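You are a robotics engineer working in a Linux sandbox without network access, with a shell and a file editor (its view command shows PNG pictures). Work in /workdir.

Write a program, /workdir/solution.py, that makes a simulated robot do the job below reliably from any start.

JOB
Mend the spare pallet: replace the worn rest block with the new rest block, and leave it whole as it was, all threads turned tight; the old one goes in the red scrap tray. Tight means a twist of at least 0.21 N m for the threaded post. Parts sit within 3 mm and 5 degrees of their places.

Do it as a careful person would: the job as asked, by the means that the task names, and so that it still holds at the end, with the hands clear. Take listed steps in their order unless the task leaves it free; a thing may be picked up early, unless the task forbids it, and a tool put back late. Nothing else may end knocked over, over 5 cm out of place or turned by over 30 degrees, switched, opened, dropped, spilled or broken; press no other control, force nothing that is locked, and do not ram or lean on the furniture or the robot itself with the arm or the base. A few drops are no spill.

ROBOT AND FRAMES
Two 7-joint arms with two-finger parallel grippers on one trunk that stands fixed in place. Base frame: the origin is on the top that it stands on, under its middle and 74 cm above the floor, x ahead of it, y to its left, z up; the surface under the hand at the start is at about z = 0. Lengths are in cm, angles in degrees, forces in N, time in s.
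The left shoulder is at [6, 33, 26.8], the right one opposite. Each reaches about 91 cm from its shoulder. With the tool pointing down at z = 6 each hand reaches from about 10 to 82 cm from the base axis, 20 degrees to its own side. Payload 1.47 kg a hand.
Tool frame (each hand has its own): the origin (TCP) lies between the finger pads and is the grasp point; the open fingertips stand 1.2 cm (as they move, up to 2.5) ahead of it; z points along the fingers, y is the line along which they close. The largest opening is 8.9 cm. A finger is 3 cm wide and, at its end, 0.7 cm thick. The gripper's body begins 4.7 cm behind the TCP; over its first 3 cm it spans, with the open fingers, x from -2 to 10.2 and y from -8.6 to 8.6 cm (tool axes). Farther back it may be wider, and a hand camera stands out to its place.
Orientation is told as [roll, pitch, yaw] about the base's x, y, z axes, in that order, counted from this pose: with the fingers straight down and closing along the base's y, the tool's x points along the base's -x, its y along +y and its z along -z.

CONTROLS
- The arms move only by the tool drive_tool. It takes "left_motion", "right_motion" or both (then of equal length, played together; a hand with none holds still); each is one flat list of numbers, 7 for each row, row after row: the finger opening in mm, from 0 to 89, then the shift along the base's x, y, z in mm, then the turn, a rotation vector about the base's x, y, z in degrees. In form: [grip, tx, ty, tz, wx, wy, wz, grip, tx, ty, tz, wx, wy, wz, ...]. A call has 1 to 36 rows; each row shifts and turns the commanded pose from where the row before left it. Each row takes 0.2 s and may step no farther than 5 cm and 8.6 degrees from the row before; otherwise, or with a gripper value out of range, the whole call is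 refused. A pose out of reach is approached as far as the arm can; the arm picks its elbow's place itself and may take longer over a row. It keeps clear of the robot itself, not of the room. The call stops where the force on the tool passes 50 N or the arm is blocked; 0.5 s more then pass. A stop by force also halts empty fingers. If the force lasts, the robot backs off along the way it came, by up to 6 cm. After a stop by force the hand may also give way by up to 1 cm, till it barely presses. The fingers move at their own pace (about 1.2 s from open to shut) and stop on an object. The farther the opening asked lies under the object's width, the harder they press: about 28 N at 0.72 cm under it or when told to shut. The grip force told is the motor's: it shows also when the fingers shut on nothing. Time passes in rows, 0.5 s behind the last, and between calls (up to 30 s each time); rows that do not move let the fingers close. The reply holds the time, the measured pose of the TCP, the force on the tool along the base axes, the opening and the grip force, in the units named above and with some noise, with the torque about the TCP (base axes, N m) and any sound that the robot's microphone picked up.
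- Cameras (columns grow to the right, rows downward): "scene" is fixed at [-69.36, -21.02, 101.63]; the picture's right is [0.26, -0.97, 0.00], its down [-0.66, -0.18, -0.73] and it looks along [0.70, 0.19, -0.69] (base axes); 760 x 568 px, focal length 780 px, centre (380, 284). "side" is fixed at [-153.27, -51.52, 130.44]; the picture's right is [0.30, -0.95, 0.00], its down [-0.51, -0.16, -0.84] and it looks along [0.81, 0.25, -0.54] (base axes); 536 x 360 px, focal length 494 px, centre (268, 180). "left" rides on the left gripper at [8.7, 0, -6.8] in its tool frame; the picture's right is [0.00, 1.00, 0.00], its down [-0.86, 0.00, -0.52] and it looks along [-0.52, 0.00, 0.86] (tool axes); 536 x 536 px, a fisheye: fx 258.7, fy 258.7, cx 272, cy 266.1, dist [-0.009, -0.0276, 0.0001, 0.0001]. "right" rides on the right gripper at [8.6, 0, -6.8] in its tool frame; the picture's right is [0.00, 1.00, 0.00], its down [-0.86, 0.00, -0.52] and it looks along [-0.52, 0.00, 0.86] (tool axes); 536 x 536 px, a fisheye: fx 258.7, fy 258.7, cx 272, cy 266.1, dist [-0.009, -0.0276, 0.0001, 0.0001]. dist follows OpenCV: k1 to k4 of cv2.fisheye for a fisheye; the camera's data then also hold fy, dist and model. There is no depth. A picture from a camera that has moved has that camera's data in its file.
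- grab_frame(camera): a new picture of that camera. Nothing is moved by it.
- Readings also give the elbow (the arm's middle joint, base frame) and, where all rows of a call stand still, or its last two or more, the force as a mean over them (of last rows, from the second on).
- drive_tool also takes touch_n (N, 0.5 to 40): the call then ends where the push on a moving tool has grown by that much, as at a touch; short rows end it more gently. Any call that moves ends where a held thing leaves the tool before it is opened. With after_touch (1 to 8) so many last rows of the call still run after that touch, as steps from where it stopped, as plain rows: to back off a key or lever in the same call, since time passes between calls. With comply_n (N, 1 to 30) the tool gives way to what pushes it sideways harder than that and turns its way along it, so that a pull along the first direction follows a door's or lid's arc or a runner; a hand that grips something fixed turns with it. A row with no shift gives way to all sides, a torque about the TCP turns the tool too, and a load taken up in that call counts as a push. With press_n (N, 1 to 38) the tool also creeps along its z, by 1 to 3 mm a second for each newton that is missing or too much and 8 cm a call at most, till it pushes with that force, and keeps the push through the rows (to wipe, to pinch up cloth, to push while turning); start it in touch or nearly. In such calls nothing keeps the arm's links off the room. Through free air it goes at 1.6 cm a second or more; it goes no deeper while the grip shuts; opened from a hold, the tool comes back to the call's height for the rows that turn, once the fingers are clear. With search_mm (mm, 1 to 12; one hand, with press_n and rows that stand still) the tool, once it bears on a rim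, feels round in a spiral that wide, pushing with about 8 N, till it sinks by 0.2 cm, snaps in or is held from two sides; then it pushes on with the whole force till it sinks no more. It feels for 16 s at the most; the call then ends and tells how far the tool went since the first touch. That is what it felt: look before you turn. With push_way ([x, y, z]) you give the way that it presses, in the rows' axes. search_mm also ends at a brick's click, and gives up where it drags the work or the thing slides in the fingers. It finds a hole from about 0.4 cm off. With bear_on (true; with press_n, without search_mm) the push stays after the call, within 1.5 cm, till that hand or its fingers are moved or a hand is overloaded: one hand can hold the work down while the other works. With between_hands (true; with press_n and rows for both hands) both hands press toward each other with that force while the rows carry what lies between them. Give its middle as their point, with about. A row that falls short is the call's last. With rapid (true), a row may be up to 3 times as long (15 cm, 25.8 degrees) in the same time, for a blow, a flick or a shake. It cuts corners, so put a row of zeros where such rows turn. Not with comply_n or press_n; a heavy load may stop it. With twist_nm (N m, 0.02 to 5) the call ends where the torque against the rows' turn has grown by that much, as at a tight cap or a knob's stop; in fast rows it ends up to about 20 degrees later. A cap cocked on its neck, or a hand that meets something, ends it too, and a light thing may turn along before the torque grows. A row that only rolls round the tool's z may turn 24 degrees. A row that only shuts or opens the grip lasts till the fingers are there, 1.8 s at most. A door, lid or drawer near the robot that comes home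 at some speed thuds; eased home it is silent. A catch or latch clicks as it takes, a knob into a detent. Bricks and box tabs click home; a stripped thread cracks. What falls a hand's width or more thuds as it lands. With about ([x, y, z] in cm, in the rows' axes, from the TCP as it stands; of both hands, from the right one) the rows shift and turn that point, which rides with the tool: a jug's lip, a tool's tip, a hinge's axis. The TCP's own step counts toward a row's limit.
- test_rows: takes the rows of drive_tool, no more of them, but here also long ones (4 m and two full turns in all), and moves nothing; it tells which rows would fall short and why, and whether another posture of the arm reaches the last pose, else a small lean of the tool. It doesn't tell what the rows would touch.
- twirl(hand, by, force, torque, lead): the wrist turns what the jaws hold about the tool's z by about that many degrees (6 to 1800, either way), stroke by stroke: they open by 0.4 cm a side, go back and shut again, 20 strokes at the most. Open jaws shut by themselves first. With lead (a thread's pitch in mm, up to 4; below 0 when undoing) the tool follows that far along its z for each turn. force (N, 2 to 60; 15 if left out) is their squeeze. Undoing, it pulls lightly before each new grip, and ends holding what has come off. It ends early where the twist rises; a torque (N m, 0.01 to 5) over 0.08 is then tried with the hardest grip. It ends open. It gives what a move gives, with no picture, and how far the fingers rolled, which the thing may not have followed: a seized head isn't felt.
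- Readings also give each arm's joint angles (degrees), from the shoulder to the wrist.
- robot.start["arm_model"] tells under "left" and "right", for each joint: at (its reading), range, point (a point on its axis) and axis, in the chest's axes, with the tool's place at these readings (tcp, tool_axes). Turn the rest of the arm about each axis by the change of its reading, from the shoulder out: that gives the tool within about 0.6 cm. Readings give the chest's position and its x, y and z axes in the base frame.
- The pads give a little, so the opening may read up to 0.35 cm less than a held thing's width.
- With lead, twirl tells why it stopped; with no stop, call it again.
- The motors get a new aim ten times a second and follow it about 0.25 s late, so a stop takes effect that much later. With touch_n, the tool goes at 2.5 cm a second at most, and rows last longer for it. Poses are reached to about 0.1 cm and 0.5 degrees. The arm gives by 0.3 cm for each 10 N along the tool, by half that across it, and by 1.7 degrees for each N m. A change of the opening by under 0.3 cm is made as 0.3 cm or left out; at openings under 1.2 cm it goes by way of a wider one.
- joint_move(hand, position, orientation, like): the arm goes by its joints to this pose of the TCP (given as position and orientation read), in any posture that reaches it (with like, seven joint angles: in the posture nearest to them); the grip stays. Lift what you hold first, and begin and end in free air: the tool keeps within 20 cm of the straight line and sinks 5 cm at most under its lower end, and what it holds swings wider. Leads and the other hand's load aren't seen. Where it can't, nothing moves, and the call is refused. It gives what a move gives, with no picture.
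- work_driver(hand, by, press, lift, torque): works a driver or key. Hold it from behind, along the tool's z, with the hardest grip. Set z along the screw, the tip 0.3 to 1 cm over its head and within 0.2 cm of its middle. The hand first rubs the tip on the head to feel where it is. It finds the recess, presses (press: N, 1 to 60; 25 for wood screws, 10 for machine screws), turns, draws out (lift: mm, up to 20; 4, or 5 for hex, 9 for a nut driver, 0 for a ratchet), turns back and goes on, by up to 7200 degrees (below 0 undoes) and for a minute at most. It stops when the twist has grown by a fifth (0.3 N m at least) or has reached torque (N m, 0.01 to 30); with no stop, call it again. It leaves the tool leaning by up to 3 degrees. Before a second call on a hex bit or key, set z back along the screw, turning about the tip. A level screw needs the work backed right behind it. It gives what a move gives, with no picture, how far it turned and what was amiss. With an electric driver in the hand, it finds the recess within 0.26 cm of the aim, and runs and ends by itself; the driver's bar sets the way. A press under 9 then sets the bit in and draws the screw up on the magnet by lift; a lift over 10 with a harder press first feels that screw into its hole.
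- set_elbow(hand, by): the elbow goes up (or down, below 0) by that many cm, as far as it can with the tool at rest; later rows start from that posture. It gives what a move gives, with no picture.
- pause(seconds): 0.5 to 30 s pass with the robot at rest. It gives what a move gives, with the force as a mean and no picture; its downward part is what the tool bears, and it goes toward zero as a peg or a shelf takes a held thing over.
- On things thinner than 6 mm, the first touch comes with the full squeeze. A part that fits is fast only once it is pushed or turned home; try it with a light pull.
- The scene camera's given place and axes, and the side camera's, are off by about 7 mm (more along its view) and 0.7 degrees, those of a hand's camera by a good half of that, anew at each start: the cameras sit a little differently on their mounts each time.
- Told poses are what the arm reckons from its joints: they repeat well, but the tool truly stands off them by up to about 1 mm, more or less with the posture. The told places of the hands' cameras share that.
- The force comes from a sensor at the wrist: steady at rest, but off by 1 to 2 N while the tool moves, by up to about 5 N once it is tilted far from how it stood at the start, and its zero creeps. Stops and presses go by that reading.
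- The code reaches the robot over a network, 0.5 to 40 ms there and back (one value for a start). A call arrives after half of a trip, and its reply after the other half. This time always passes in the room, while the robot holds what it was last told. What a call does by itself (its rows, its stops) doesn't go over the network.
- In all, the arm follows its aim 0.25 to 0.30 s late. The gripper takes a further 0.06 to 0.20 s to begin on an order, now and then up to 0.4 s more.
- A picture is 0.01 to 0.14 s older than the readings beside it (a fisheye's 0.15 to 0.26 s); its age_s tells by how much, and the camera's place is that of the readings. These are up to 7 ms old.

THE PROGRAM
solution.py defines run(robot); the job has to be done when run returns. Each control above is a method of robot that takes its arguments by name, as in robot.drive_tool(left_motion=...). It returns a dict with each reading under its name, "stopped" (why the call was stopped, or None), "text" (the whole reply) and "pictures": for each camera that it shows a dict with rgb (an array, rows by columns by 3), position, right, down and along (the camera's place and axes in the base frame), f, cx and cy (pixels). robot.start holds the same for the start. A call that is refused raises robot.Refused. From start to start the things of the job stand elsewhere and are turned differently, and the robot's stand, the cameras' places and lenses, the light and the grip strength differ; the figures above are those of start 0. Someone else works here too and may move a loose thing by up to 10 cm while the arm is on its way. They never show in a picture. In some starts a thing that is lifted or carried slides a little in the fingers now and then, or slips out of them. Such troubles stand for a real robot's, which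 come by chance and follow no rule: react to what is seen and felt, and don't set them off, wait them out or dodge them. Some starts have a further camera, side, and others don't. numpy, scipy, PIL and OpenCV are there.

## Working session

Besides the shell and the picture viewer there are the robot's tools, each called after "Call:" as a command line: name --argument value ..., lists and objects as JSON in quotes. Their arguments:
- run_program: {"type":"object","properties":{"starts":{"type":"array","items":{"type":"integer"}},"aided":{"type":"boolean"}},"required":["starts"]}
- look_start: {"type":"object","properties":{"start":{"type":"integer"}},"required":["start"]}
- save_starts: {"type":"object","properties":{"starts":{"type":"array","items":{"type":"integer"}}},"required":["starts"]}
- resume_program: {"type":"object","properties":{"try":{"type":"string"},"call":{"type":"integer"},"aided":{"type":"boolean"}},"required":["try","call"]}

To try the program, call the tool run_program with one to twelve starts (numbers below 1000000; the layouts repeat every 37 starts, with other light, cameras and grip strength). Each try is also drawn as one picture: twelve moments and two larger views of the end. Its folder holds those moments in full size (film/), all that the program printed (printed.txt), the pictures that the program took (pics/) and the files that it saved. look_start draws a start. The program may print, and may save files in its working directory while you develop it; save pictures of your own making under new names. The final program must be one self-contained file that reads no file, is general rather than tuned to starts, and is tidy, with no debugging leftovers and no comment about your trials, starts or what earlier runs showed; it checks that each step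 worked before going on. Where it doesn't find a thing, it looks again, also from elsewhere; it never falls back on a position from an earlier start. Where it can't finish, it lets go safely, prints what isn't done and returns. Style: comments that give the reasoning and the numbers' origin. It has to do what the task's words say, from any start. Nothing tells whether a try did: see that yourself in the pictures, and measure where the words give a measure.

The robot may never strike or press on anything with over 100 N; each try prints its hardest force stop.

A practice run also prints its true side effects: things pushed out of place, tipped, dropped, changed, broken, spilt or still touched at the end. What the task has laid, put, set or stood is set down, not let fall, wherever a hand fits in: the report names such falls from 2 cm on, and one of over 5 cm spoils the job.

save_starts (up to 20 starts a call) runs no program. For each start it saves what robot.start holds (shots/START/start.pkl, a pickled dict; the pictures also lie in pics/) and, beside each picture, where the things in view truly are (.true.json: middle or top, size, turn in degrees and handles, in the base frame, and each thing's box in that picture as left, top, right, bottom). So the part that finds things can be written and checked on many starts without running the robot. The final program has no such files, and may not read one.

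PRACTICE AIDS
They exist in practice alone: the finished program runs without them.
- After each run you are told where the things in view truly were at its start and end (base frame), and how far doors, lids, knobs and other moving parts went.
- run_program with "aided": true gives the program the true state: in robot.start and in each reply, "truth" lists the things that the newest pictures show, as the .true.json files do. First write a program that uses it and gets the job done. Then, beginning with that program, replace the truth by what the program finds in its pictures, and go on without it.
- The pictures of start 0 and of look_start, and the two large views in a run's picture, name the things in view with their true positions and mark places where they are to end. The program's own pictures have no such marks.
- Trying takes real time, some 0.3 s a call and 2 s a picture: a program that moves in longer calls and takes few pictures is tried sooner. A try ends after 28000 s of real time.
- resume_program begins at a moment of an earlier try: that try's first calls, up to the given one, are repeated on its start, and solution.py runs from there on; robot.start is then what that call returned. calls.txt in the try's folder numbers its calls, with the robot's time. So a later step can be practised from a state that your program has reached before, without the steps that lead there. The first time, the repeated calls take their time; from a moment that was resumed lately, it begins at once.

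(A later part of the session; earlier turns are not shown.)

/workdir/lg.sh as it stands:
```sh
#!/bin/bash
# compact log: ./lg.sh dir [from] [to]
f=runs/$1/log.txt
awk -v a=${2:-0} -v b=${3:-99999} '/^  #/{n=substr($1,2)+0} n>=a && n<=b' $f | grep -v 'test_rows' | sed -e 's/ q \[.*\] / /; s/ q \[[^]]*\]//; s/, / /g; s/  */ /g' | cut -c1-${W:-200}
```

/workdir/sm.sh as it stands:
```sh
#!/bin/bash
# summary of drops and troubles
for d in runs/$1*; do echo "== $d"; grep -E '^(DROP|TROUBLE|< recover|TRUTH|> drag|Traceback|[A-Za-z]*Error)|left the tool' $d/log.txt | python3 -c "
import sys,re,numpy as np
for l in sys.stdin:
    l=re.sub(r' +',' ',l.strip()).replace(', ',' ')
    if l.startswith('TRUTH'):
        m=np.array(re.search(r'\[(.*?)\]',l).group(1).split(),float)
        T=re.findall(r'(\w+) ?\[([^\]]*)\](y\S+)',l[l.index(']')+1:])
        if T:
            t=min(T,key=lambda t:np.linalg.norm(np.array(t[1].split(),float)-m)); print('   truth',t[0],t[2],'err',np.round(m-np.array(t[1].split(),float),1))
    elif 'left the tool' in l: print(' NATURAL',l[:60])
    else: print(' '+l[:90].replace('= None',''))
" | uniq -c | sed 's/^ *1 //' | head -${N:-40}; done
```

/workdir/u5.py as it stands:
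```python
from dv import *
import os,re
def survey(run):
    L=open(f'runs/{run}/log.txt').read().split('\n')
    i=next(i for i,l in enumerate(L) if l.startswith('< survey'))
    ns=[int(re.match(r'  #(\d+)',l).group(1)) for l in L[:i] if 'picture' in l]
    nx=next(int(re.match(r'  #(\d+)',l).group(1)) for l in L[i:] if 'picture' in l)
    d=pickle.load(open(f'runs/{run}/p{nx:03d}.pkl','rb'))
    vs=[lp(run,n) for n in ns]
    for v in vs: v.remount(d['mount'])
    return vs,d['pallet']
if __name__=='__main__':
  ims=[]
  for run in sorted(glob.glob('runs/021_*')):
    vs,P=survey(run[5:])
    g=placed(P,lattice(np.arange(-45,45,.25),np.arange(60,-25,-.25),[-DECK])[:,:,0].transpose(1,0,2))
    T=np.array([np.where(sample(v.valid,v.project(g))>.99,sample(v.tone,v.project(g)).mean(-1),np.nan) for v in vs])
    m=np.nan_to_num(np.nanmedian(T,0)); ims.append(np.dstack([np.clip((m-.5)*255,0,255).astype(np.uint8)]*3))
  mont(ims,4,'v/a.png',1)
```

Call:
run_program --starts '[66,71,72,73]' --aided true

```text
start 66: the program ran to its end; ended at 598 s after 401 calls; force stops 0; side effects: none; picture: runs/026_start66/film.png
truly, at the start (base frame, cm): new rest block middle [5.6, 14.9, 3.3], turned -106.0 degrees; keeper plate middle [27.0, 22.5, 4.1], turned -135.0 degrees; threaded post middle [31.3, 26.7, 11.5], turned -135.0 degrees; threaded post middle [22.8, 18.2, 11.5], turned -135.0 degrees; worn rest block middle [27.0, 22.5, 5.7], turned -135.0 degrees; red scrap tray top [15.1, -7.4, 0.4], turned -103.0 degrees; leaflet middle [50.0, -2.8, 13.3], turned -135.0 degrees
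truly, at the end (base frame, cm): new rest block middle [27.0, 22.5, 5.7], turned 45.0 degrees; keeper plate middle [32.0, 26.6, 3.8], turned 110.0 degrees; threaded post middle [41.9, 40.5, 6.9], turned -70.0 degrees; threaded post middle [39.0, 7.4, 6.9], turned -59.0 degrees; worn rest block middle [15.0, -7.2, 3.7], turned 138.0 degrees; red scrap tray top [15.1, -7.4, 0.4], turned -103.0 degrees; spare pallet middle [30.7, 18.8, 3.0], turned -135.0 degrees; post stand middle [53.1, 32.0, 1.5], turned -117.0 degrees; leaflet middle [50.0, -2.8, 13.3], turned -135.0 degrees; scrap tray middle [15.1, -7.4, 2.5], turned -103.0 degrees
Trouble to take post 1 off: it slipped out of the fingers.
Trouble to put the worn block in the tray: it slipped out of the fingers.
Trouble to put the keeper plate back: something is in the fingers' way.
Trouble to put the keeper plate back: it slipped out of the fingers.
Trouble to put the keeper plate back: the hand could not get round it.
Trouble to put the keeper plate back: the hand could not get round it.
Trouble to put the keeper plate back: the hand could not get round it.
Trouble to put the keeper plate back: the hand could not get round it.
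Trouble to put the keeper plate back: the hand could not get round it.
Not done: put the keeper plate back, and all after it (the hand could not get round it).

start 71: the program ran to its end; ended at 532 s after 342 calls; force stops 0; side effects: none; picture: runs/026_start71/film.png
truly, at the start (base frame, cm): new rest block middle [21.0, 2.9, 3.3], turned -168.0 degrees; keeper plate middle [23.2, 25.0, 4.1], turned -90.0 degrees; threaded post middle [23.2, 31.0, 11.5], turned -90.0 degrees; threaded post middle [23.2, 19.0, 11.5], turned -90.0 degrees; worn rest block middle [23.2, 25.0, 5.7], turned -90.0 degrees; red scrap tray top [50.0, 1.7, 0.4], turned -60.0 degrees; leaflet middle [51.5, 37.2, 13.3], turned -96.0 degrees; scrap tray middle [50.0, 1.7, 2.5], turned -60.0 degrees; post stand middle [18.5, 46.8, 1.5], turned -83.0 degrees; spare pallet middle [28.5, 25.0, 3.0], turned -90.0 degrees
truly, at the end (base frame, cm): new rest block middle [24.5, 3.2, 2.2], turned 167.0 degrees; keeper plate middle [33.2, 58.0, 0.5], turned -90.0 degrees; threaded post middle [17.2, 58.0, 6.9], turned 3.0 degrees; threaded post middle [35.4, -2.1, 6.9], turned -119.0 degrees; worn rest block middle [50.2, 1.7, 3.7], turned -1.0 degrees; red scrap tray top [50.0, 1.7, 0.4], turned -60.0 degrees; scrap tray middle [50.0, 1.7, 2.5], turned -60.0 degrees; spare pallet middle [28.5, 25.0, 3.0], turned -90.0 degrees
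Trouble to take the keeper plate off: it slipped out of the fingers.
Trouble to put the new block on: it slipped out of the fingers.
Trouble to put the new block on: the hand could not get round it.
Trouble to put the new block on: it is not where it was.
Trouble to put the new block on: it is not where it was.
Trouble to put the new block on: it is not where it was.
Trouble to put the new block on: it is not where it was.
Trouble to put the new block on: it has moved.
Not done: put the new block on, and all after it (it has moved).

start 72: the program ran to its end; ended at 719 s after 469 calls; force stops 0; side effects: none; picture: runs/026_start72/film.png
truly, at the start (base frame, cm): new rest block middle [29.1, -47.4, 3.3], turned -58.0 degrees; keeper plate middle [27.0, -29.6, 4.1], turned -45.0 degrees; threaded post middle [22.8, -25.3, 11.5], turned -45.0 degrees; threaded post middle [31.3, -33.8, 11.5], turned -45.0 degrees; worn rest block middle [27.0, -29.6, 5.7], turned -45.0 degrees; red scrap tray top [50.1, -44.1, 0.4], turned -21.0 degrees; leaflet middle [55.2, -6.9, 13.3], turned -40.0 degrees; scrap tray middle [50.1, -44.1, 2.5], turned -21.0 degrees; spare pallet middle [30.7, -25.8, 3.0], turned -45.0 degrees; post stand middle [12.9, -8.4, 1.5], turned -73.0 degrees
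truly, at the end (base frame, cm): new rest block middle [26.4, -29.5, 5.7], turned -47.0 degrees; keeper plate middle [26.4, -29.5, 4.1], turned 133.0 degrees; threaded post middle [22.3, -25.2, 11.5], turned -82.0 degrees; threaded post middle [30.6, -33.9, 11.4], turned -159.0 degrees; worn rest block middle [49.9, -43.0, 3.7], turned -80.0 degrees; red scrap tray top [50.1, -44.1, 0.4], turned -21.0 degrees; spare pallet middle [30.2, -25.9, 3.0], turned -46.0 degrees; post stand middle [12.9, -8.4, 1.5], turned -73.0 degrees; scrap tray middle [50.1, -44.1, 2.5], turned -21.0 degrees; leaflet middle [55.2, -6.9, 13.3], turned -40.0 degrees
Trouble to put the keeper plate back: it slipped out of the fingers.
The pallet is mended.

start 73: the program ran to its end; ended at 745 s after 478 calls; force stops 0; side effects: none; picture: runs/026_start73/film.png
truly, at the start (base frame, cm): new rest block middle [11.0, 8.9, 3.3], turned -113.0 degrees; keeper plate middle [27.0, 22.5, 4.1], turned -135.0 degrees; threaded post middle [31.3, 26.7, 11.5], turned -135.0 degrees; threaded post middle [22.8, 18.2, 11.5], turned -135.0 degrees; worn rest block middle [27.0, 22.5, 5.7], turned -135.0 degrees; red scrap tray top [13.7, -9.7, 0.4], turned -142.0 degrees; post stand middle [49.0, 29.4, 1.5], turned -139.0 degrees
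truly, at the end (base frame, cm): new rest block middle [27.0, 22.5, 5.7], turned -135.0 degrees; keeper plate middle [27.0, 22.5, 4.1], turned 45.0 degrees; threaded post middle [31.2, 26.7, 11.4], turned -137.0 degrees; threaded post middle [22.7, 18.2, 11.4], turned -161.0 degrees; worn rest block middle [13.6, -9.9, 3.7], turned 127.0 degrees; red scrap tray top [13.7, -9.7, 0.4], turned -142.0 degrees; spare pallet middle [30.7, 18.8, 3.0], turned -135.0 degrees; post stand middle [49.0, 29.4, 1.5], turned -139.0 degrees; leaflet middle [56.8, 0.1, 13.3], turned -146.0 degrees; scrap tray middle [13.7, -9.7, 2.5], turned -142.0 degrees
Trouble to take post 2 off: it slipped out of the fingers.
Trouble to take the keeper plate off: it slipped out of the fingers.
Trouble to put the keeper plate back: the hand could not get round it.
The pallet is mended.
```

```bash
cd /workdir && N=60 ./sm.sh 026; grep -h ELBOW runs/026*/log.txt | cut -c1-200 | head -30; grep -h drift runs/026*/log.txt | awk '{print}' | head -0
```

```text
== runs/026_start66
 DROP take post 0.22 [32.48 27.78 9.81]y-139.8t0.3
 TROUBLE it slipped out of the fingers
   truth thre y-20.0t0 err [-0.   0.2 -0.1]
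 < recover <post [31.27 26.85 5.08]y0.0t0.0>  cpu2.3
 DROP put the worn 0.11 [27.28 21.12 7. ]y-138.6t0.1
 TROUBLE it slipped out of the fingers
   truth worn y-135.0t0 err [0.  0.1 0. ]
 < recover <worn block [27.01 22.58 2.4 ]y-135.3t0.0>  cpu1.6
 DROP put the new 0.4 [14.4 12.67 3.66]y128.2t0.3
 TROUBLE something is in the fingers' way
   truth keep y-136.0t0 err [0.1 0.1 0. ]
 < recover <keeper plate [35.82 44.06 0. ]y43.5t0.0>  cpu1.7
 DROP put the keeper 0.72 [30.9 24.87 10.59]y-90.9t0.3
 TROUBLE it slipped out of the fingers
   truth keep y111.0t43 err [ 0.   0.1 -0.1]
 < recover <keeper plate [32.7 26.48 4.79]y-69.9t43.1>  cpu1.6
 > drag <keeper plate [32.7 26.48 4.79]y-69.9t43.1>
 TROUBLE the hand could not get round it
   truth keep y110.0t8 err [ 0.   0.2 -0.1]
 < recover <keeper plate [32.03 26.69 3.22]y-70.0t8.2>  cpu2.3
 > drag <keeper plate [32.03 26.69 3.22]y-70.0t8.2>
 TROUBLE the hand could not get round it
   truth keep y110.0t8 err [ 0.   0.1 -0.1]
 < recover <keeper plate [32. 26.67 3.19]y-70.0t10.8>  cpu2.6
 > drag <keeper plate [32. 26.67 3.19]y-70.0t10.8>
 TROUBLE the hand could not get round it
   truth keep y110.0t8 err [ 0.1  0.2 -0.1]
 < recover <keeper plate [32.02 26.69 3.24]y-70.0t9.2>  cpu2.5
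 > drag <keeper plate [32.02 26.69 3.24]y-70.0t9.2>
 TROUBLE the hand could not get round it
   truth keep y110.0t8 err [ 0.   0.2 -0.1]
 < recover <keeper plate [32.01 26.69 3.18]y-70.1t8.6>  cpu2.0
 > drag <keeper plate [32.01 26.69 3.18]y-70.1t8.6>
 TROUBLE the hand could not get round it
== runs/026_start71
 DROP take the keeper 0.72 [33.27 44.73 4.46]y-68.4t0.2
 TROUBLE it slipped out of the fingers
   truth keep y-69.0t12 err [ 0.1  0.2 -0.1]
 < recover <keeper plate [33.14 43.17 1.64]y-69.1t11.6>  cpu2.6
 DROP put the new 0.5 [30.16 9.66 5.02]y31.2t0.3
 TROUBLE it slipped out of the fingers
   truth new y169.0t100 err [0.1 0.1 0.1]
 < recover <new block [28.39 6.52 2.87]y-10.9t100.7>  cpu3.4
 > drag <new block [28.39 6.52 2.87]y-10.9t100.7>
 TROUBLE the hand could not get round it
   truth new y167.0t100 err [0.1 0.1 0.1]
 < recover <new block [25.33 6.49 2.86]y-13.0t100.6>  cpu2.4
 TROUBLE it is not where it was
   truth new y167.0t100 err [0.1 0.2 0. ]
 < recover <new block [25.31 6.52 2.83]y-12.8t100.2>  cpu3.4
 TROUBLE it is not where it was
   truth new y167.0t100 err [0.1 0.1 0. ]
 < recover <new block [25.32 6.49 2.83]y-12.9t100.2>  cpu2.4
 TROUBLE it is not where it was
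   truth new y167.0t100 err [0.1 0.1 0. ]
 < recover <new block [25.3 6.49 2.83]y-12.9t100.2>  cpu2.2
 TROUBLE it is not where it was
   truth new y167.0t100 err [0.1 0.1 0.1]
 < recover <new block [25.32 6.48 2.83]y-12.9t99.7>  cpu3.5
 TROUBLE it has moved
== runs/026_start72
 DROP put the worn 0.69 [ 45.43 -38.98 6.85]y-72.1t0.1
 DROP put the keeper 0.48 [ 28.37 -44.01 5.62]y-15.8t0.4
 TROUBLE it slipped out of the fingers
   truth keep y-15.0t0 err [0.1 0.  0. ]
 < recover <keeper plate [ 27.55 -45.7 0. ]y165.8t0.0>  cpu2.1
== runs/026_start73
 DROP take post 0.88 [27. -3.13 5.03]y127.0t0.2
 TROUBLE it slipped out of the fingers
   truth thre y-101.0t0 err [-0.1 -0.2 -0.1]
 < recover <post [26.23 -0.48 0. ]y-0.0t0.0>  cpu1.8
 DROP take the keeper 0.76 [29.24 38.64 3.5 ]y-146.8t0.1
 TROUBLE it slipped out of the fingers
   truth keep y-145.0t0 err [-0.1 -0.2  0. ]
 < recover <keeper plate [29.42 36.05 0. ]y35.5t0.0>  cpu2.4
 > drag <keeper plate [29.42 36.05 0. ]y35.5t0.0>
 TROUBLE the hand could not get round it
   truth keep y-145.0t0 err [-0.1 -0.1  0. ]
 < recover <keeper plate [28.4 39.09 0. ]y35.4t0.0>  cpu1.9
  #3 ELBOW t3.5 [29.04, -32.99, 36.03] [0.0, -0.1, -0.1] q [19, -49, -10, 133, -8, 95, -169] e [-11.4, -39.92, 49.89] None t: 3.5 left_position: [35.64, 50.94, 38.63] left_orientation: [0.0, -0.1, 0.0
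  #18 ELBOW t17.9 [27.69, 24.22, 29.04] [0.1, 0.0, 97.8] q [44, -52, -14, 146, -11, 86, -46] e [-7.5, 47.79, 48.79] None t: 17.9 left_position: [27.69, 24.22, 29.04] left_orientation: [0.1, 0.0, 97.8]
  #22 ELBOW t21.7 [27.72, 24.22, 29.03] [0.0, 0.1, 38.2] q [38, -51, -10, 146, -8, 85, -110] e [-8.91, 45.59, 49.32] None t: 21.7 left_position: [27.72, 24.22, 29.03] left_orientation: [0.0, 0.1, 38.2
  #69 ELBOW t106.8 [32.57, 27.69, 21.51] [-0.2, -0.2, -68.5] q [-8, -42, 17, 153, 12, 68, 111] e [-9.6, 29.1, 51.9] None t: 106.8 left_position: [32.57, 27.69, 21.51] left_orientation: [-0.2, -0.2, -6
  #82 ELBOW t122.5 [32.48, 27.81, 28.31] [0.0, 0.2, 58.9] q [30, -44, -14, 143, -10, 80, -100] e [-7.6, 42.3, 51.61] None t: 122.5 left_position: [32.48, 27.81, 28.31] left_orientation: [0.0, 0.2, 58.
  #160 ELBOW t248.5 [39.01, 7.61, 13.48] [-0.1, -0.6, -136.4] q [-18, -4, 55, 136, 5, 47, 77] e [8.19, 29.2, 56.19] None t: 248.5 left_position: [39.01, 7.61, 13.48] left_orientation: [-0.1, -0.6, -13
  #172 ELBOW t260.0 [26.95, 22.58, 14.74] [0.1, -0.2, -135.3] q [10, -47, 17, 167, 15, 60, 59] e [-12.1, 34.8, 50.3] None t: 260.0 left_position: [26.95, 22.58, 14.74] left_orientation: [0.1, -0.2, -1
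  #207 ELBOW t302.9 [27.26, 21.21, 23.89] [-0.2, 0.1, -99.1] q [8, -50, 16, 153, 12, 76, 97] e [-13.29, 34.39, 49.51] None t: 302.9 left_position: [27.26, 21.21, 23.89] left_orientation: [-0.2, 0.1, -
  #214 ELBOW t311.7 [27.26, 21.16, 23.95] [-0.1, 0.4, 41.1] q [45, -49, -12, 153, -9, 76, -100] e [-6.6, 47.11, 49.8] None t: 311.7 left_position: [27.26, 21.16, 23.95] left_orientation: [-0.1, 0.4, 4
  #241 ELBOW t347.3 [5.75, 15.13, 14.06] [0.3, 0.0, 73.9] q [77, -67, 15, 176, 15, 71, -28] e [-0.69, 57.02, 43.0] None t: 347.3 left_position: [5.75, 15.13, 14.06] left_orientation: [0.3, 0.0, 73.9] 
  #250 ELBOW t359.6 [14.46, 12.67, 8.7] [-0.1, 0.2, 128.0] q [77, -41, -12, 176, -12, 45, 24] e [3.49, 48.29, 52.21] None t: 359.6 left_position: [14.46, 12.67, 8.7] left_orientation: [-0.1, 0.2, 128.
  #268 ELBOW t396.2 [27.9, 42.85, 10.94] [-0.4, 0.6, -135.6] q [-11, -40, -16, 171, -14, 48, 31] e [-8.89, 31.63, 52.5] None t: 396.2 left_position: [27.9, 42.85, 10.94] left_orientation: [-0.4, 0.6, 
  #283 ELBOW t416.7 [28.02, 42.64, 23.94] [0.1, 0.2, 93.4] q [-7, -50, -13, 154, -10, 76, -100] e [-13.31, 31.8, 49.5] None t: 416.7 left_position: [28.02, 42.64, 23.94] left_orientation: [0.1, 0.2, 9
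  #310 ELBOW t454.6 [30.9, 24.93, 23.92] [-0.1, 0.0, -87.9] q [16, -44, 2, 151, 1, 72, 109] e [-9.81, 37.31, 51.69] None t: 454.6 left_position: [30.9, 24.93, 23.92] left_orientation: [-0.1, 0.0, -87.
  #330 ELBOW t484.6 [32.91, 26.72, 23.99] [0.3, -0.3, 56.3] q [33, -42, -16, 149, -11, 72, -99] e [-6.4, 42.6, 52.11] None t: 484.6 left_position: [32.91, 26.72, 23.99] left_orientation: [0.3, -0.3, 5
  #350 ELBOW t514.1 [31.96, 26.81, 24.0] [-0.2, 0.1, -83.6] q [10, -42, 3, 150, 2, 72, 108] e [-9.59, 35.29, 51.99] None t: 514.1 left_position: [31.96, 26.81, 24.0] left_orientation: [-0.2, 0.1, -83.
  #364 ELBOW t538.5 [32.03, 26.74, 23.98] [0.0, 0.0, 56.3] q [36, -45, -18, 150, -13, 74, -97] e [-6.69, 44.49, 51.1] None t: 538.5 left_position: [32.03, 26.74, 23.98] left_orientation: [0.0, 0.0, 56
  #390 ELBOW t578.3 [32.09, 26.77, 24.01] [-0.2, -0.1, -83.6] q [0, -43, 11, 150, 8, 72, 102] e [-10.1, 32.0, 51.8] None t: 578.3 left_position: [32.09, 26.77, 24.01] left_orientation: [-0.2, -0.1, -8
  #8 ELBOW t17.2 [26.47, 25.2, 29.0] [0.0, -0.1, -80.9] q [6, -54, 9, 148, 8, 86, 110] e [-14.78, 34.5, 48.11] None t: 17.2 left_position: [26.47, 25.2, 29.0] left_orientation: [0.0, -0.1, -80.9] left
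  #18 ELBOW t26.6 [26.51, 25.18, 28.96] [0.1, 0.0, 99.3] q [42, -55, -14, 147, -11, 87, -46] e [-8.81, 48.11, 47.7] None t: 26.6 left_position: [26.51, 25.18, 28.96] left_orientation: [0.1, 0.0, 99.3]
  #22 ELBOW t30.5 [26.51, 25.17, 28.95] [0.0, 0.2, 39.2] q [37, -54, -10, 148, -8, 87, -109] e [-10.1, 46.31, 48.1] None t: 30.5 left_position: [26.51, 25.17, 28.95] left_orientation: [0.0, 0.2, 39.2]
  #120 ELBOW t221.3 [35.26, -1.89, 13.44] [-0.5, 0.2, 121.2] q [-58, -15, 106, 128, 18, 49, -22] e [5.49, 22.79, 54.8] None t: 221.3 left_position: [35.26, -1.89, 13.44] left_orientation: [-0.5, 0.2, 
  #140 ELBOW t250.9 [33.28, 44.75, 6.62] [0.0, -0.2, 111.4] q [13, -18, -41, 163, -22, 34, -76] e [1.41, 37.6, 55.79] None t: 250.9 left_position: [33.28, 44.75, 6.62] left_orientation: [0.0, -0.2, 11
  #147 ELBOW t258.8 [33.27, 44.71, 23.96] [-0.1, -0.1, 93.2] q [-2, -37, -17, 146, -11, 70, -99] e [-7.82, 34.0, 53.22] None t: 258.8 left_position: [33.27, 44.71, 23.96] left_orientation: [-0.1, -0.1
  #188 ELBOW t314.0 [50.29, 1.8, 11.81] [0.1, -0.5, 179.4] q [170, -32, -128, 107, -29, 56, 54] e [24.5, 32.19, 50.1] None t: 314.0 left_position: [50.29, 1.8, 11.81] left_orientation: [0.1, -0.5, 179
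  #200 ELBOW t327.4 [21.16, 3.15, 14.06] [0.1, 0.2, 101.6] q [79, -20, -16, 152, -7, 48, -10] e [6.41, 38.4, 56.09] None t: 327.4 left_position: [21.16, 3.15, 14.06] left_orientation: [0.1, 0.2, 101.6
  #226 ELBOW t366.4 [27.79, 3.3, 11.87] [0.2, 35.3, 79.6] q [84, -21, -40, 161, 47, 22, -99] e [8.62, 40.28, 55.6] None t: 366.4 left_position: [27.79, 3.3, 11.87] left_orientation: [0.2, 35.3, 79.6] 
  #262 ELBOW t421.3 [24.36, 3.1, 23.93] [0.2, 0.0, -127.9] q [32, -26, 23, 138, 11, 66, 101] e [-2.21, 35.79, 55.3] None t: 421.3 left_position: [24.36, 3.1, 23.93] left_orientation: [0.2, 0.0, -127.9
  #281 ELBOW t448.4 [24.34, 3.15, 24.11] [0.2, 0.0, 122.0] q [38, -25, 18, 138, 8, 66, -7] e [-1.18, 36.59, 55.5] None t: 448.4 left_position: [24.34, 3.15, 24.11] left_orientation: [0.2, 0.0, 122.0] 
  #303 ELBOW t478.7 [24.34, 3.07, 24.23] [0.1, 0.0, 122.0] q [32, -26, 23, 137, 11, 67, -9] e [-2.2, 35.79, 55.3] None t: 478.7 left_position: [24.34, 3.07, 24.23] left_orientation: [0.1, 0.0, 122.0] 
```

View /workdir/runs/026_start66/film.png

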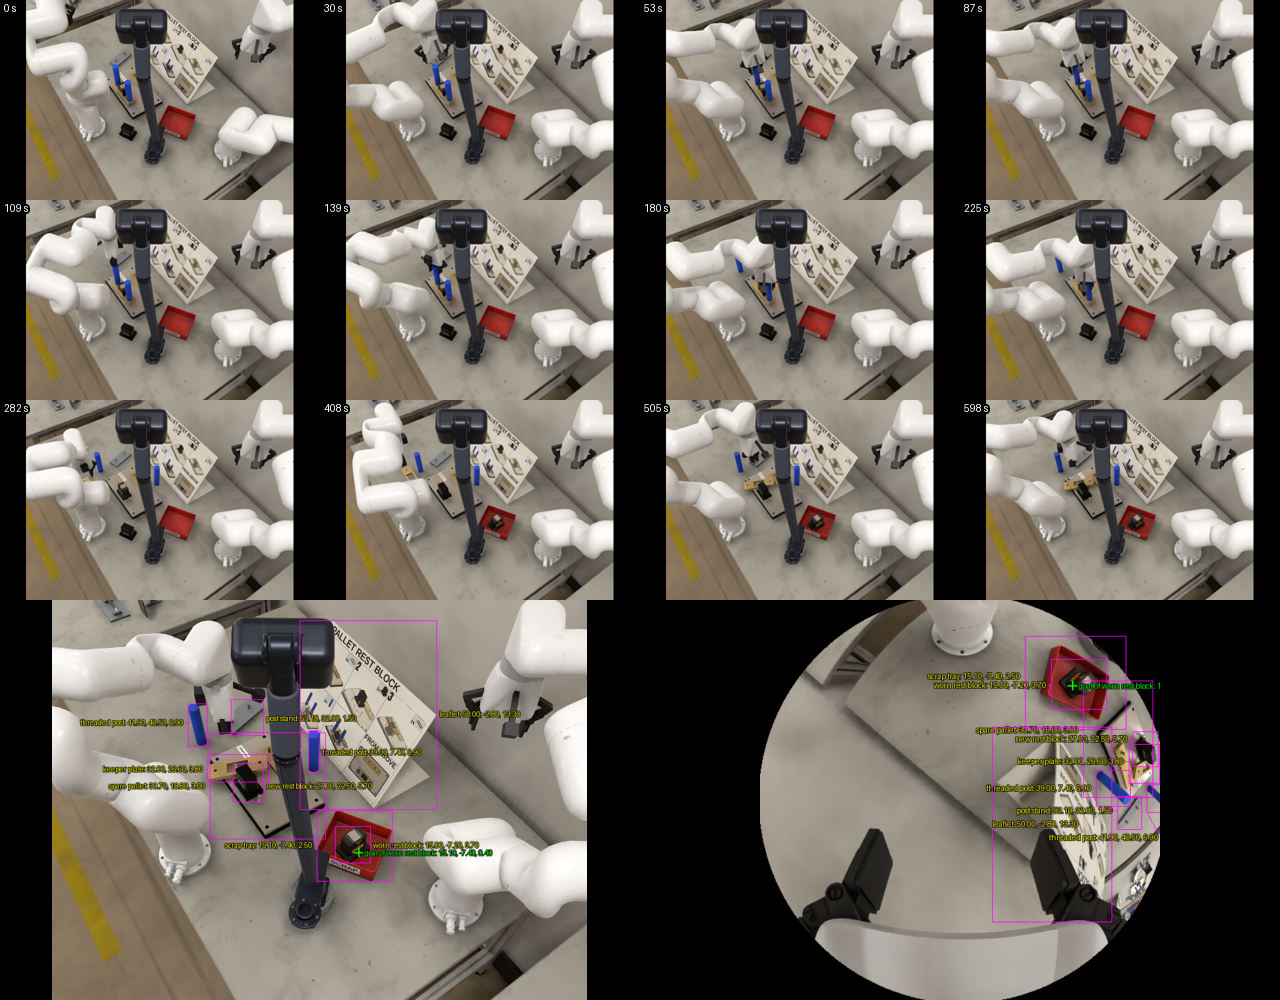

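```bash
cd /workdir && cat u10.py u9.py dv.py; ls runs/026_start66/*.pkl | tail -8; ls runs/026_start71/*.pkl | tail -30 | tr '\n' ' '; ./lg.sh 026_start71 215 250
```

```text
from dv import *
import sys
ims=[]
for a in sys.argv[1:]:
    run,n=a.split(':')
    if n=='f': ims.append(cv2.resize(cv2.imread(sorted(glob.glob(f'runs/{run}/film/11_*'))[0])[...,::-1],(600,536))); continue
    if n.startswith('-'): n=sorted(glob.glob(f'runs/{run}/p[0-9]*.pkl'))[int(n)][-7:-4]
    v=lp(run,int(n)); its=[]
    for nm,p,h in v.parts:
        sh=POST if nm=='post' else KEEPER if 'keeper' in nm else TRAY if 'tray' in nm else BLOCK
        its.append((sh,p if h is None else v.tool@h))
    ims.append(draw(v,its,1))
mont(ims,3,'v/a.png',1)
from u5 import *
from u7 import job
class R:
    def __init__(s,side,tool):
        e=Rotation.from_matrix(tool[:3,:3]@DOWN).as_euler('xyz',degrees=True)
        s.start={f'{h}_{k}':v for h in('left','right') for k,v in dict(position=tool[:3,3] if h==side else [29,33 if h=='left' else -33,36],orientation=e,gripper_width=8.9).items()}
    def test_rows(s,**k): return {'text':'ok'}
def setup(run):
    vs,P=survey(run); ns=sorted(glob.glob(f'runs/{run}/p[0-9]*.pkl')); v=lp(run,int(ns[len(vs)][-7:-4])); j=job(v)
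    side='left' if P[1,3]>0 else 'right'; r=R(side,vs[-1].tool); j.arm=Arm(r,side); j.idle=Arm(r,'left' if side=='right' else 'right')
    j.posts=j.parts[:2]; j.keeper,j.worn,j.tray,j.new=j.parts[2:]
    j.bare,j.leaflet=bare_table(vs,P),find_leaflet(vs,P)
    known = ndimage.distance_transform_edt(Room(j.boxes()).heights == 0) * Room.STEP
    j.other = 3.0 * ~j.bare * (known > 1.5)
    return j
if __name__=='__main__':
  ims=[];seen=set()
  for run in sorted(glob.glob('runs/02[01]_*')+glob.glob('runs/01[6-9]_*'))[::-1]:
    s=int(run.split('start')[1])
    if s in seen: continue
    try: j=setup(run[5:])
    except Exception as e: continue
    seen.add(s); out=f'{s}'
    j.reserved=j.spots(j.keeper)[0][0][:3,3]
    for q in j.posts+[j.keeper]:
        sp=j.spots(q); g,goal=j.choose(q,sp); q.pose=goal; out+=f" {(inverse(j.pallet)@goal)[:2,3].round()} c{sp[0][1]:.0f} l{180-tilt(g.tool):.0f} z{g.tool[2,3]:.2f} t{j.room(q).tightness(placed(goal@g.tool,hand_points(g.opening)))}"
    j.worn.pose=j.tray.pose@frame(UP*.4)
    g,goal=j.choose(j.new,[(j.pallet,0)]); out+=f" new l{180-tilt(g.tool):.0f} z{g.tool[2,3]:.2f} w{g.width:.1f} t{j.room(j.new).tightness(placed(j.new.pose@g.tool,hand_points(g.opening)))} tw{j.arm.polar(j.new.pose@g.tool)[3]:.0f}"
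    print(out)
    H=j.room().heights; im=np.dstack([np.clip(H*25,0,255),np.clip(H*9,0,255),j.bare*90]).astype(np.uint8)[::-1,::-1]; ims.append(im.copy()); cv2.putText(ims[-1],str(s),(3,20),0,.7,(255,255,255),2)
  mont(ims,5,'v/a.png',1)
from vis import *
import pickle,glob,time
from mont import mont
np.set_printoptions(suppress=True,linewidth=200,precision=2)
def toolpose(r,h): return frame(r[h+'_position'],Rotation.from_euler('xyz',r[h+'_orientation'],degrees=True).as_matrix()@np.diag([-1,1,-1.]))
def ld(f,mount=np.zeros(6)):
    r=pickle.load(open(f,'rb'));(h,p),=r['pictures'].items()
    v=View(p,mount,toolpose(r['reading'],h),r['reading'][h+'_gripper_width']) if h in('left','right') else View(p)
    v.rgb=p['rgb'];v.truth={t['name']:t for t in r.get('truth',[])};v.all=r.get('truth',[]);v.tool=toolpose(r['reading'],h) if h in('left','right') else None
    return v
def draw(v,items,s=1):
    im=cv2.resize(v.rgb,None,fx=s,fy=s,interpolation=cv2.INTER_CUBIC).copy()
    e=cv2.morphologyEx(cv2.resize(v.valid,None,fx=s,fy=s,interpolation=cv2.INTER_NEAREST),cv2.MORPH_GRADIENT,np.ones((2,2)));im[e>0]=(255,0,255)
    for sh,T in items:
        if T is None: continue
        for p in outline(sh,T,v)[1]: cv2.circle(im,tuple(int(round(x)) for x in (p+.5)*s-.5),1,(0,255,0),-1)
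    return im
def lp(run,n):
    d=pickle.load(open(f'runs/{run}/p{n:03d}.pkl','rb'));p=d['p'];p['rgb']=cv2.imdecode(p['rgb'],1)
    v=View(p,d['mount'],d['tool'],d['w']);v.rgb=p['rgb'];v.tool=d['tool'];v.all=d['truth'] or [];v.truth={t['name']:t for t in v.all};v.pallet=d['pallet'];v.parts=d['parts'];return v
def F(T): return None if T is None else f"{T[:3,3]}y{bearing(T[:3,0]):.1f}t{tilt(T):.1f}"
runs/026_start66/p351.pkl
runs/026_start66/p365.pkl
runs/026_start66/p368.pkl
runs/026_start66/p371.pkl
runs/026_start66/p384.pkl
runs/026_start66/p387.pkl
runs/026_start66/p391.pkl
runs/026_start66/room.pkl
runs/026_start71/p204.pkl runs/026_start71/p215.pkl runs/026_start71/p218.pkl runs/026_start71/p221.pkl runs/026_start71/p235.pkl runs/026_start71/p238.pkl runs/026_start71/p241.pkl runs/026_start71/p247.pkl runs/026_start71/p250.pkl runs/026_start71/p256.pkl runs/026_start71/p259.pkl runs/026_start71/p263.pkl runs/026_start71/p269.pkl runs/026_start71/p272.pkl runs/026_start71/p278.pkl runs/026_start71/p282.pkl runs/026_start71/p285.pkl runs/026_start71/p291.pkl runs/026_start71/p294.pkl runs/026_start71/p300.pkl runs/026_start71/p304.pkl runs/026_start71/p307.pkl runs/026_start71/p313.pkl runs/026_start71/p316.pkl runs/026_start71/p323.pkl runs/026_start71/p326.pkl runs/026_start71/p329.pkl runs/026_start71/p335.pkl runs/026_start71/p338.pkl runs/026_start71/room.pkl  #215 picture
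 #217 t351.2 n16 [30.15 9.64 23.9] [0.0 0.2 136.2] F [0.02 -0.44 0.26] T 0.0 w 4.36 0.1 
drift [ 0. -0.03 -0.1 ] [-0.14 -0.14 0.22]
 #218 picture
 #220 t355.2 n16 [30.14 9.64 23.91] [0.0 0.1 -113.9] F [-0.05 -0.29 0.09] T 0.0 w 4.36 0.0 
drift [-0.01 -0.03 -0.09] [ 0.09 -0.04 0.12]
 #221 picture
< fit_pallet = [23.27 25.13 2.4 ]y-89.9t0.0 
< check_pallet = None pallet [23.31 25.1 2.4 ]y-89.8t0.0 
< search = [28.39 6.52 2.87]y-10.9t100.7 cpu2.9
TRUTH [27.79 3.33 2.26] new [27.7 3.2 2.2]y169.0t100 keep[33.2 58.0 0.5]y-90.0t0 thre[17.2 58.0 6.9]y3.0t0 thre[35.4 -2.1 6.9]y-119.0t0 worn[50.2 1.7 3.7]y-1.0t0
< recover <new block [28.39 6.52 2.87]y-10.9t100.7> = None cpu3.4
< choose <new block [28.39 6.52 2.87]y-10.9t100.7> = None 
> drag <new block [28.39 6.52 2.87]y-10.9t100.7>
 #222 t359.5 n1 [30.14 9.64 23.91] [0.0 0.1 -113.9] F [0.04 -0.25 0.24] T 0.0 w 1.64 0.1 
 #225 t365.1 n24 [27.8 3.27 11.88] [0.2 35.3 79.5] F [0.08 -0.37 0.42] T -0.05 w 1.64 0.1 
 #226 ELBOW t366.4 [27.79 3.3 11.87] [0.2 35.3 79.6] left_force: [0.1 -0
drift [ 0. -0.03 -0.18] [-0.26 0.22 0.21]
 #227 t369.5 n16 touch_n=4 [27.78 3.31 6.85] [0.2 35.3 79.6] F [0.3 -0.1 1.9] T -0.03 w 1.64 0.0 STOP row 13 (left hand): the force on the tool changed by as much as was asked; the 
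 #228 t372.9 n14 press_n=4 push_way=[0 0 -1] [24.4 3.28 6.8] [0.0 35.3 79.5] F [1.28 -0.33 4.02] T -0.05 w 1.64 0.7 
 #229 t375.3 n9 [24.3 3.31 11.68] [0.2 35.3 79.6] F [0.1 -0.5 0.3] T -0.04 w 1.64 0.1 
< drag <new block [28.39 6.52 2.87]y-10.9t100.7 LOST> = None 
TROUBLE the hand could not get round it
> let_go
 #230 t376.1 n1 [24.32 3.3 11.68] [0.2 35.3 79.6] F [0.1 -0.44 0.26] T -0.04 w 1.64 0.1 
 #231 t379.0 n12 touch_n=15 [24.96 6.69 16.65] [0.2 35.3 79.6] F [0.3 -0.5 0.2] T -0.05 w 1.64 0.1 
< let_go = None 
> recover <new block [28.39 6.52 2.87]y-10.9t100.7 LOST>
 #234 t382.3 n13 [27.66 3.31 23.88] [0.2 -0.1 16.2] F [0.17 -0.15 0.42] T 0.0 w 1.64 0.0 
drift [-0.13 -0.02 -0.12] [ 0.22 -0.04 -0.09]
 #235 picture
 #237 t386.3 n16 [27.63 3.31 23.88] [0.4 -0.1 126.2] F [-0.04 -0.03 0.19] T 0.0 w 1.64 0.1 
drift [-0.16 -0.02 -0.12] [-0.16 0.38 -0.09]
 #238 picture
 #240 t390.2 n16 [27.63 3.36 23.88] [0.0 -0.1 -123.7] F [0.14 -0.39 0.55] T 0.0 w 1.64 0.1 
drift [-0.16 0.03 -0.12] [-0.08 0.06 0.01]
 #241 picture
< fit_pallet = [23.25 25.15 2.4 ]y-89.9t0.0 
< check_pallet = None pallet [23.31 25.1 2.4 ]y-89.8t0.0 
< search = [25.33 6.49 2.86]y-13.0t100.6 cpu2.0
TRUTH [24.6 3.33 2.26] new [24.5 3.2 2.2]y167.0t100 keep[33.2 58.0 0.5]y-90.0t0 thre[17.2 58.0 6.9]y3.0t0 thre[35.4 -2.1 6.9]y-119.0t0 worn[50.2 1.7 3.7]y-1.0t0
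< recover <new block [25.33 6.49 2.86]y-13.0t100.6> = None cpu2.4
< choose <new block [25.33 6.49 2.86]y-13.0t100.6> = (<grip w5.4 [0. 0.69 3.78] lean75 c4.4> [18.31 -8.9 0. ]y-30.0t0.0) 
> take <new block [25.33 6.49 2.86]y-13.0t100.6> <grip w5.4 [0. 0.69 3.78] lean75 c4.4>
 #244 t394.4 n1 [27.63 3.35 23.88] [0.0 -0.1 -123.7] F [0.21 -0.38 0.51] T 0.0 w 6.8 0.0 
 #246 t399.6 n23 [23.37 -1.07 10.89] [-0.5 -25.7 77.6] F [0.04 -0.01 0.25] T -0.01 w 6.8 0.0 
drift [-0.12 -0.05 -0.07] [0.16 0.18 0.43]
 #247 picture
< confirm <new block [25.28 6.29 2.86]y-13.8t100.6> = 0.21 
 #248 t400.5 n1 [23.41 -0.39 9.1] [-0.5 -25.7 76.6] F [-0.3 0.0 0.6] T -0.01 w 6.8 0.0 
 #249 t404.5 n17 touch_n=5 [24.2 2.48 2.79] [-0.5 -25.7 76.6] F [0.02 -0.06 0.26] T 0.0 w 6.8 0.0 
 #250 picture
TROUBLE it is not where it was
!! confirm it is not where it was
!! take it is not where it was
> let_go
```

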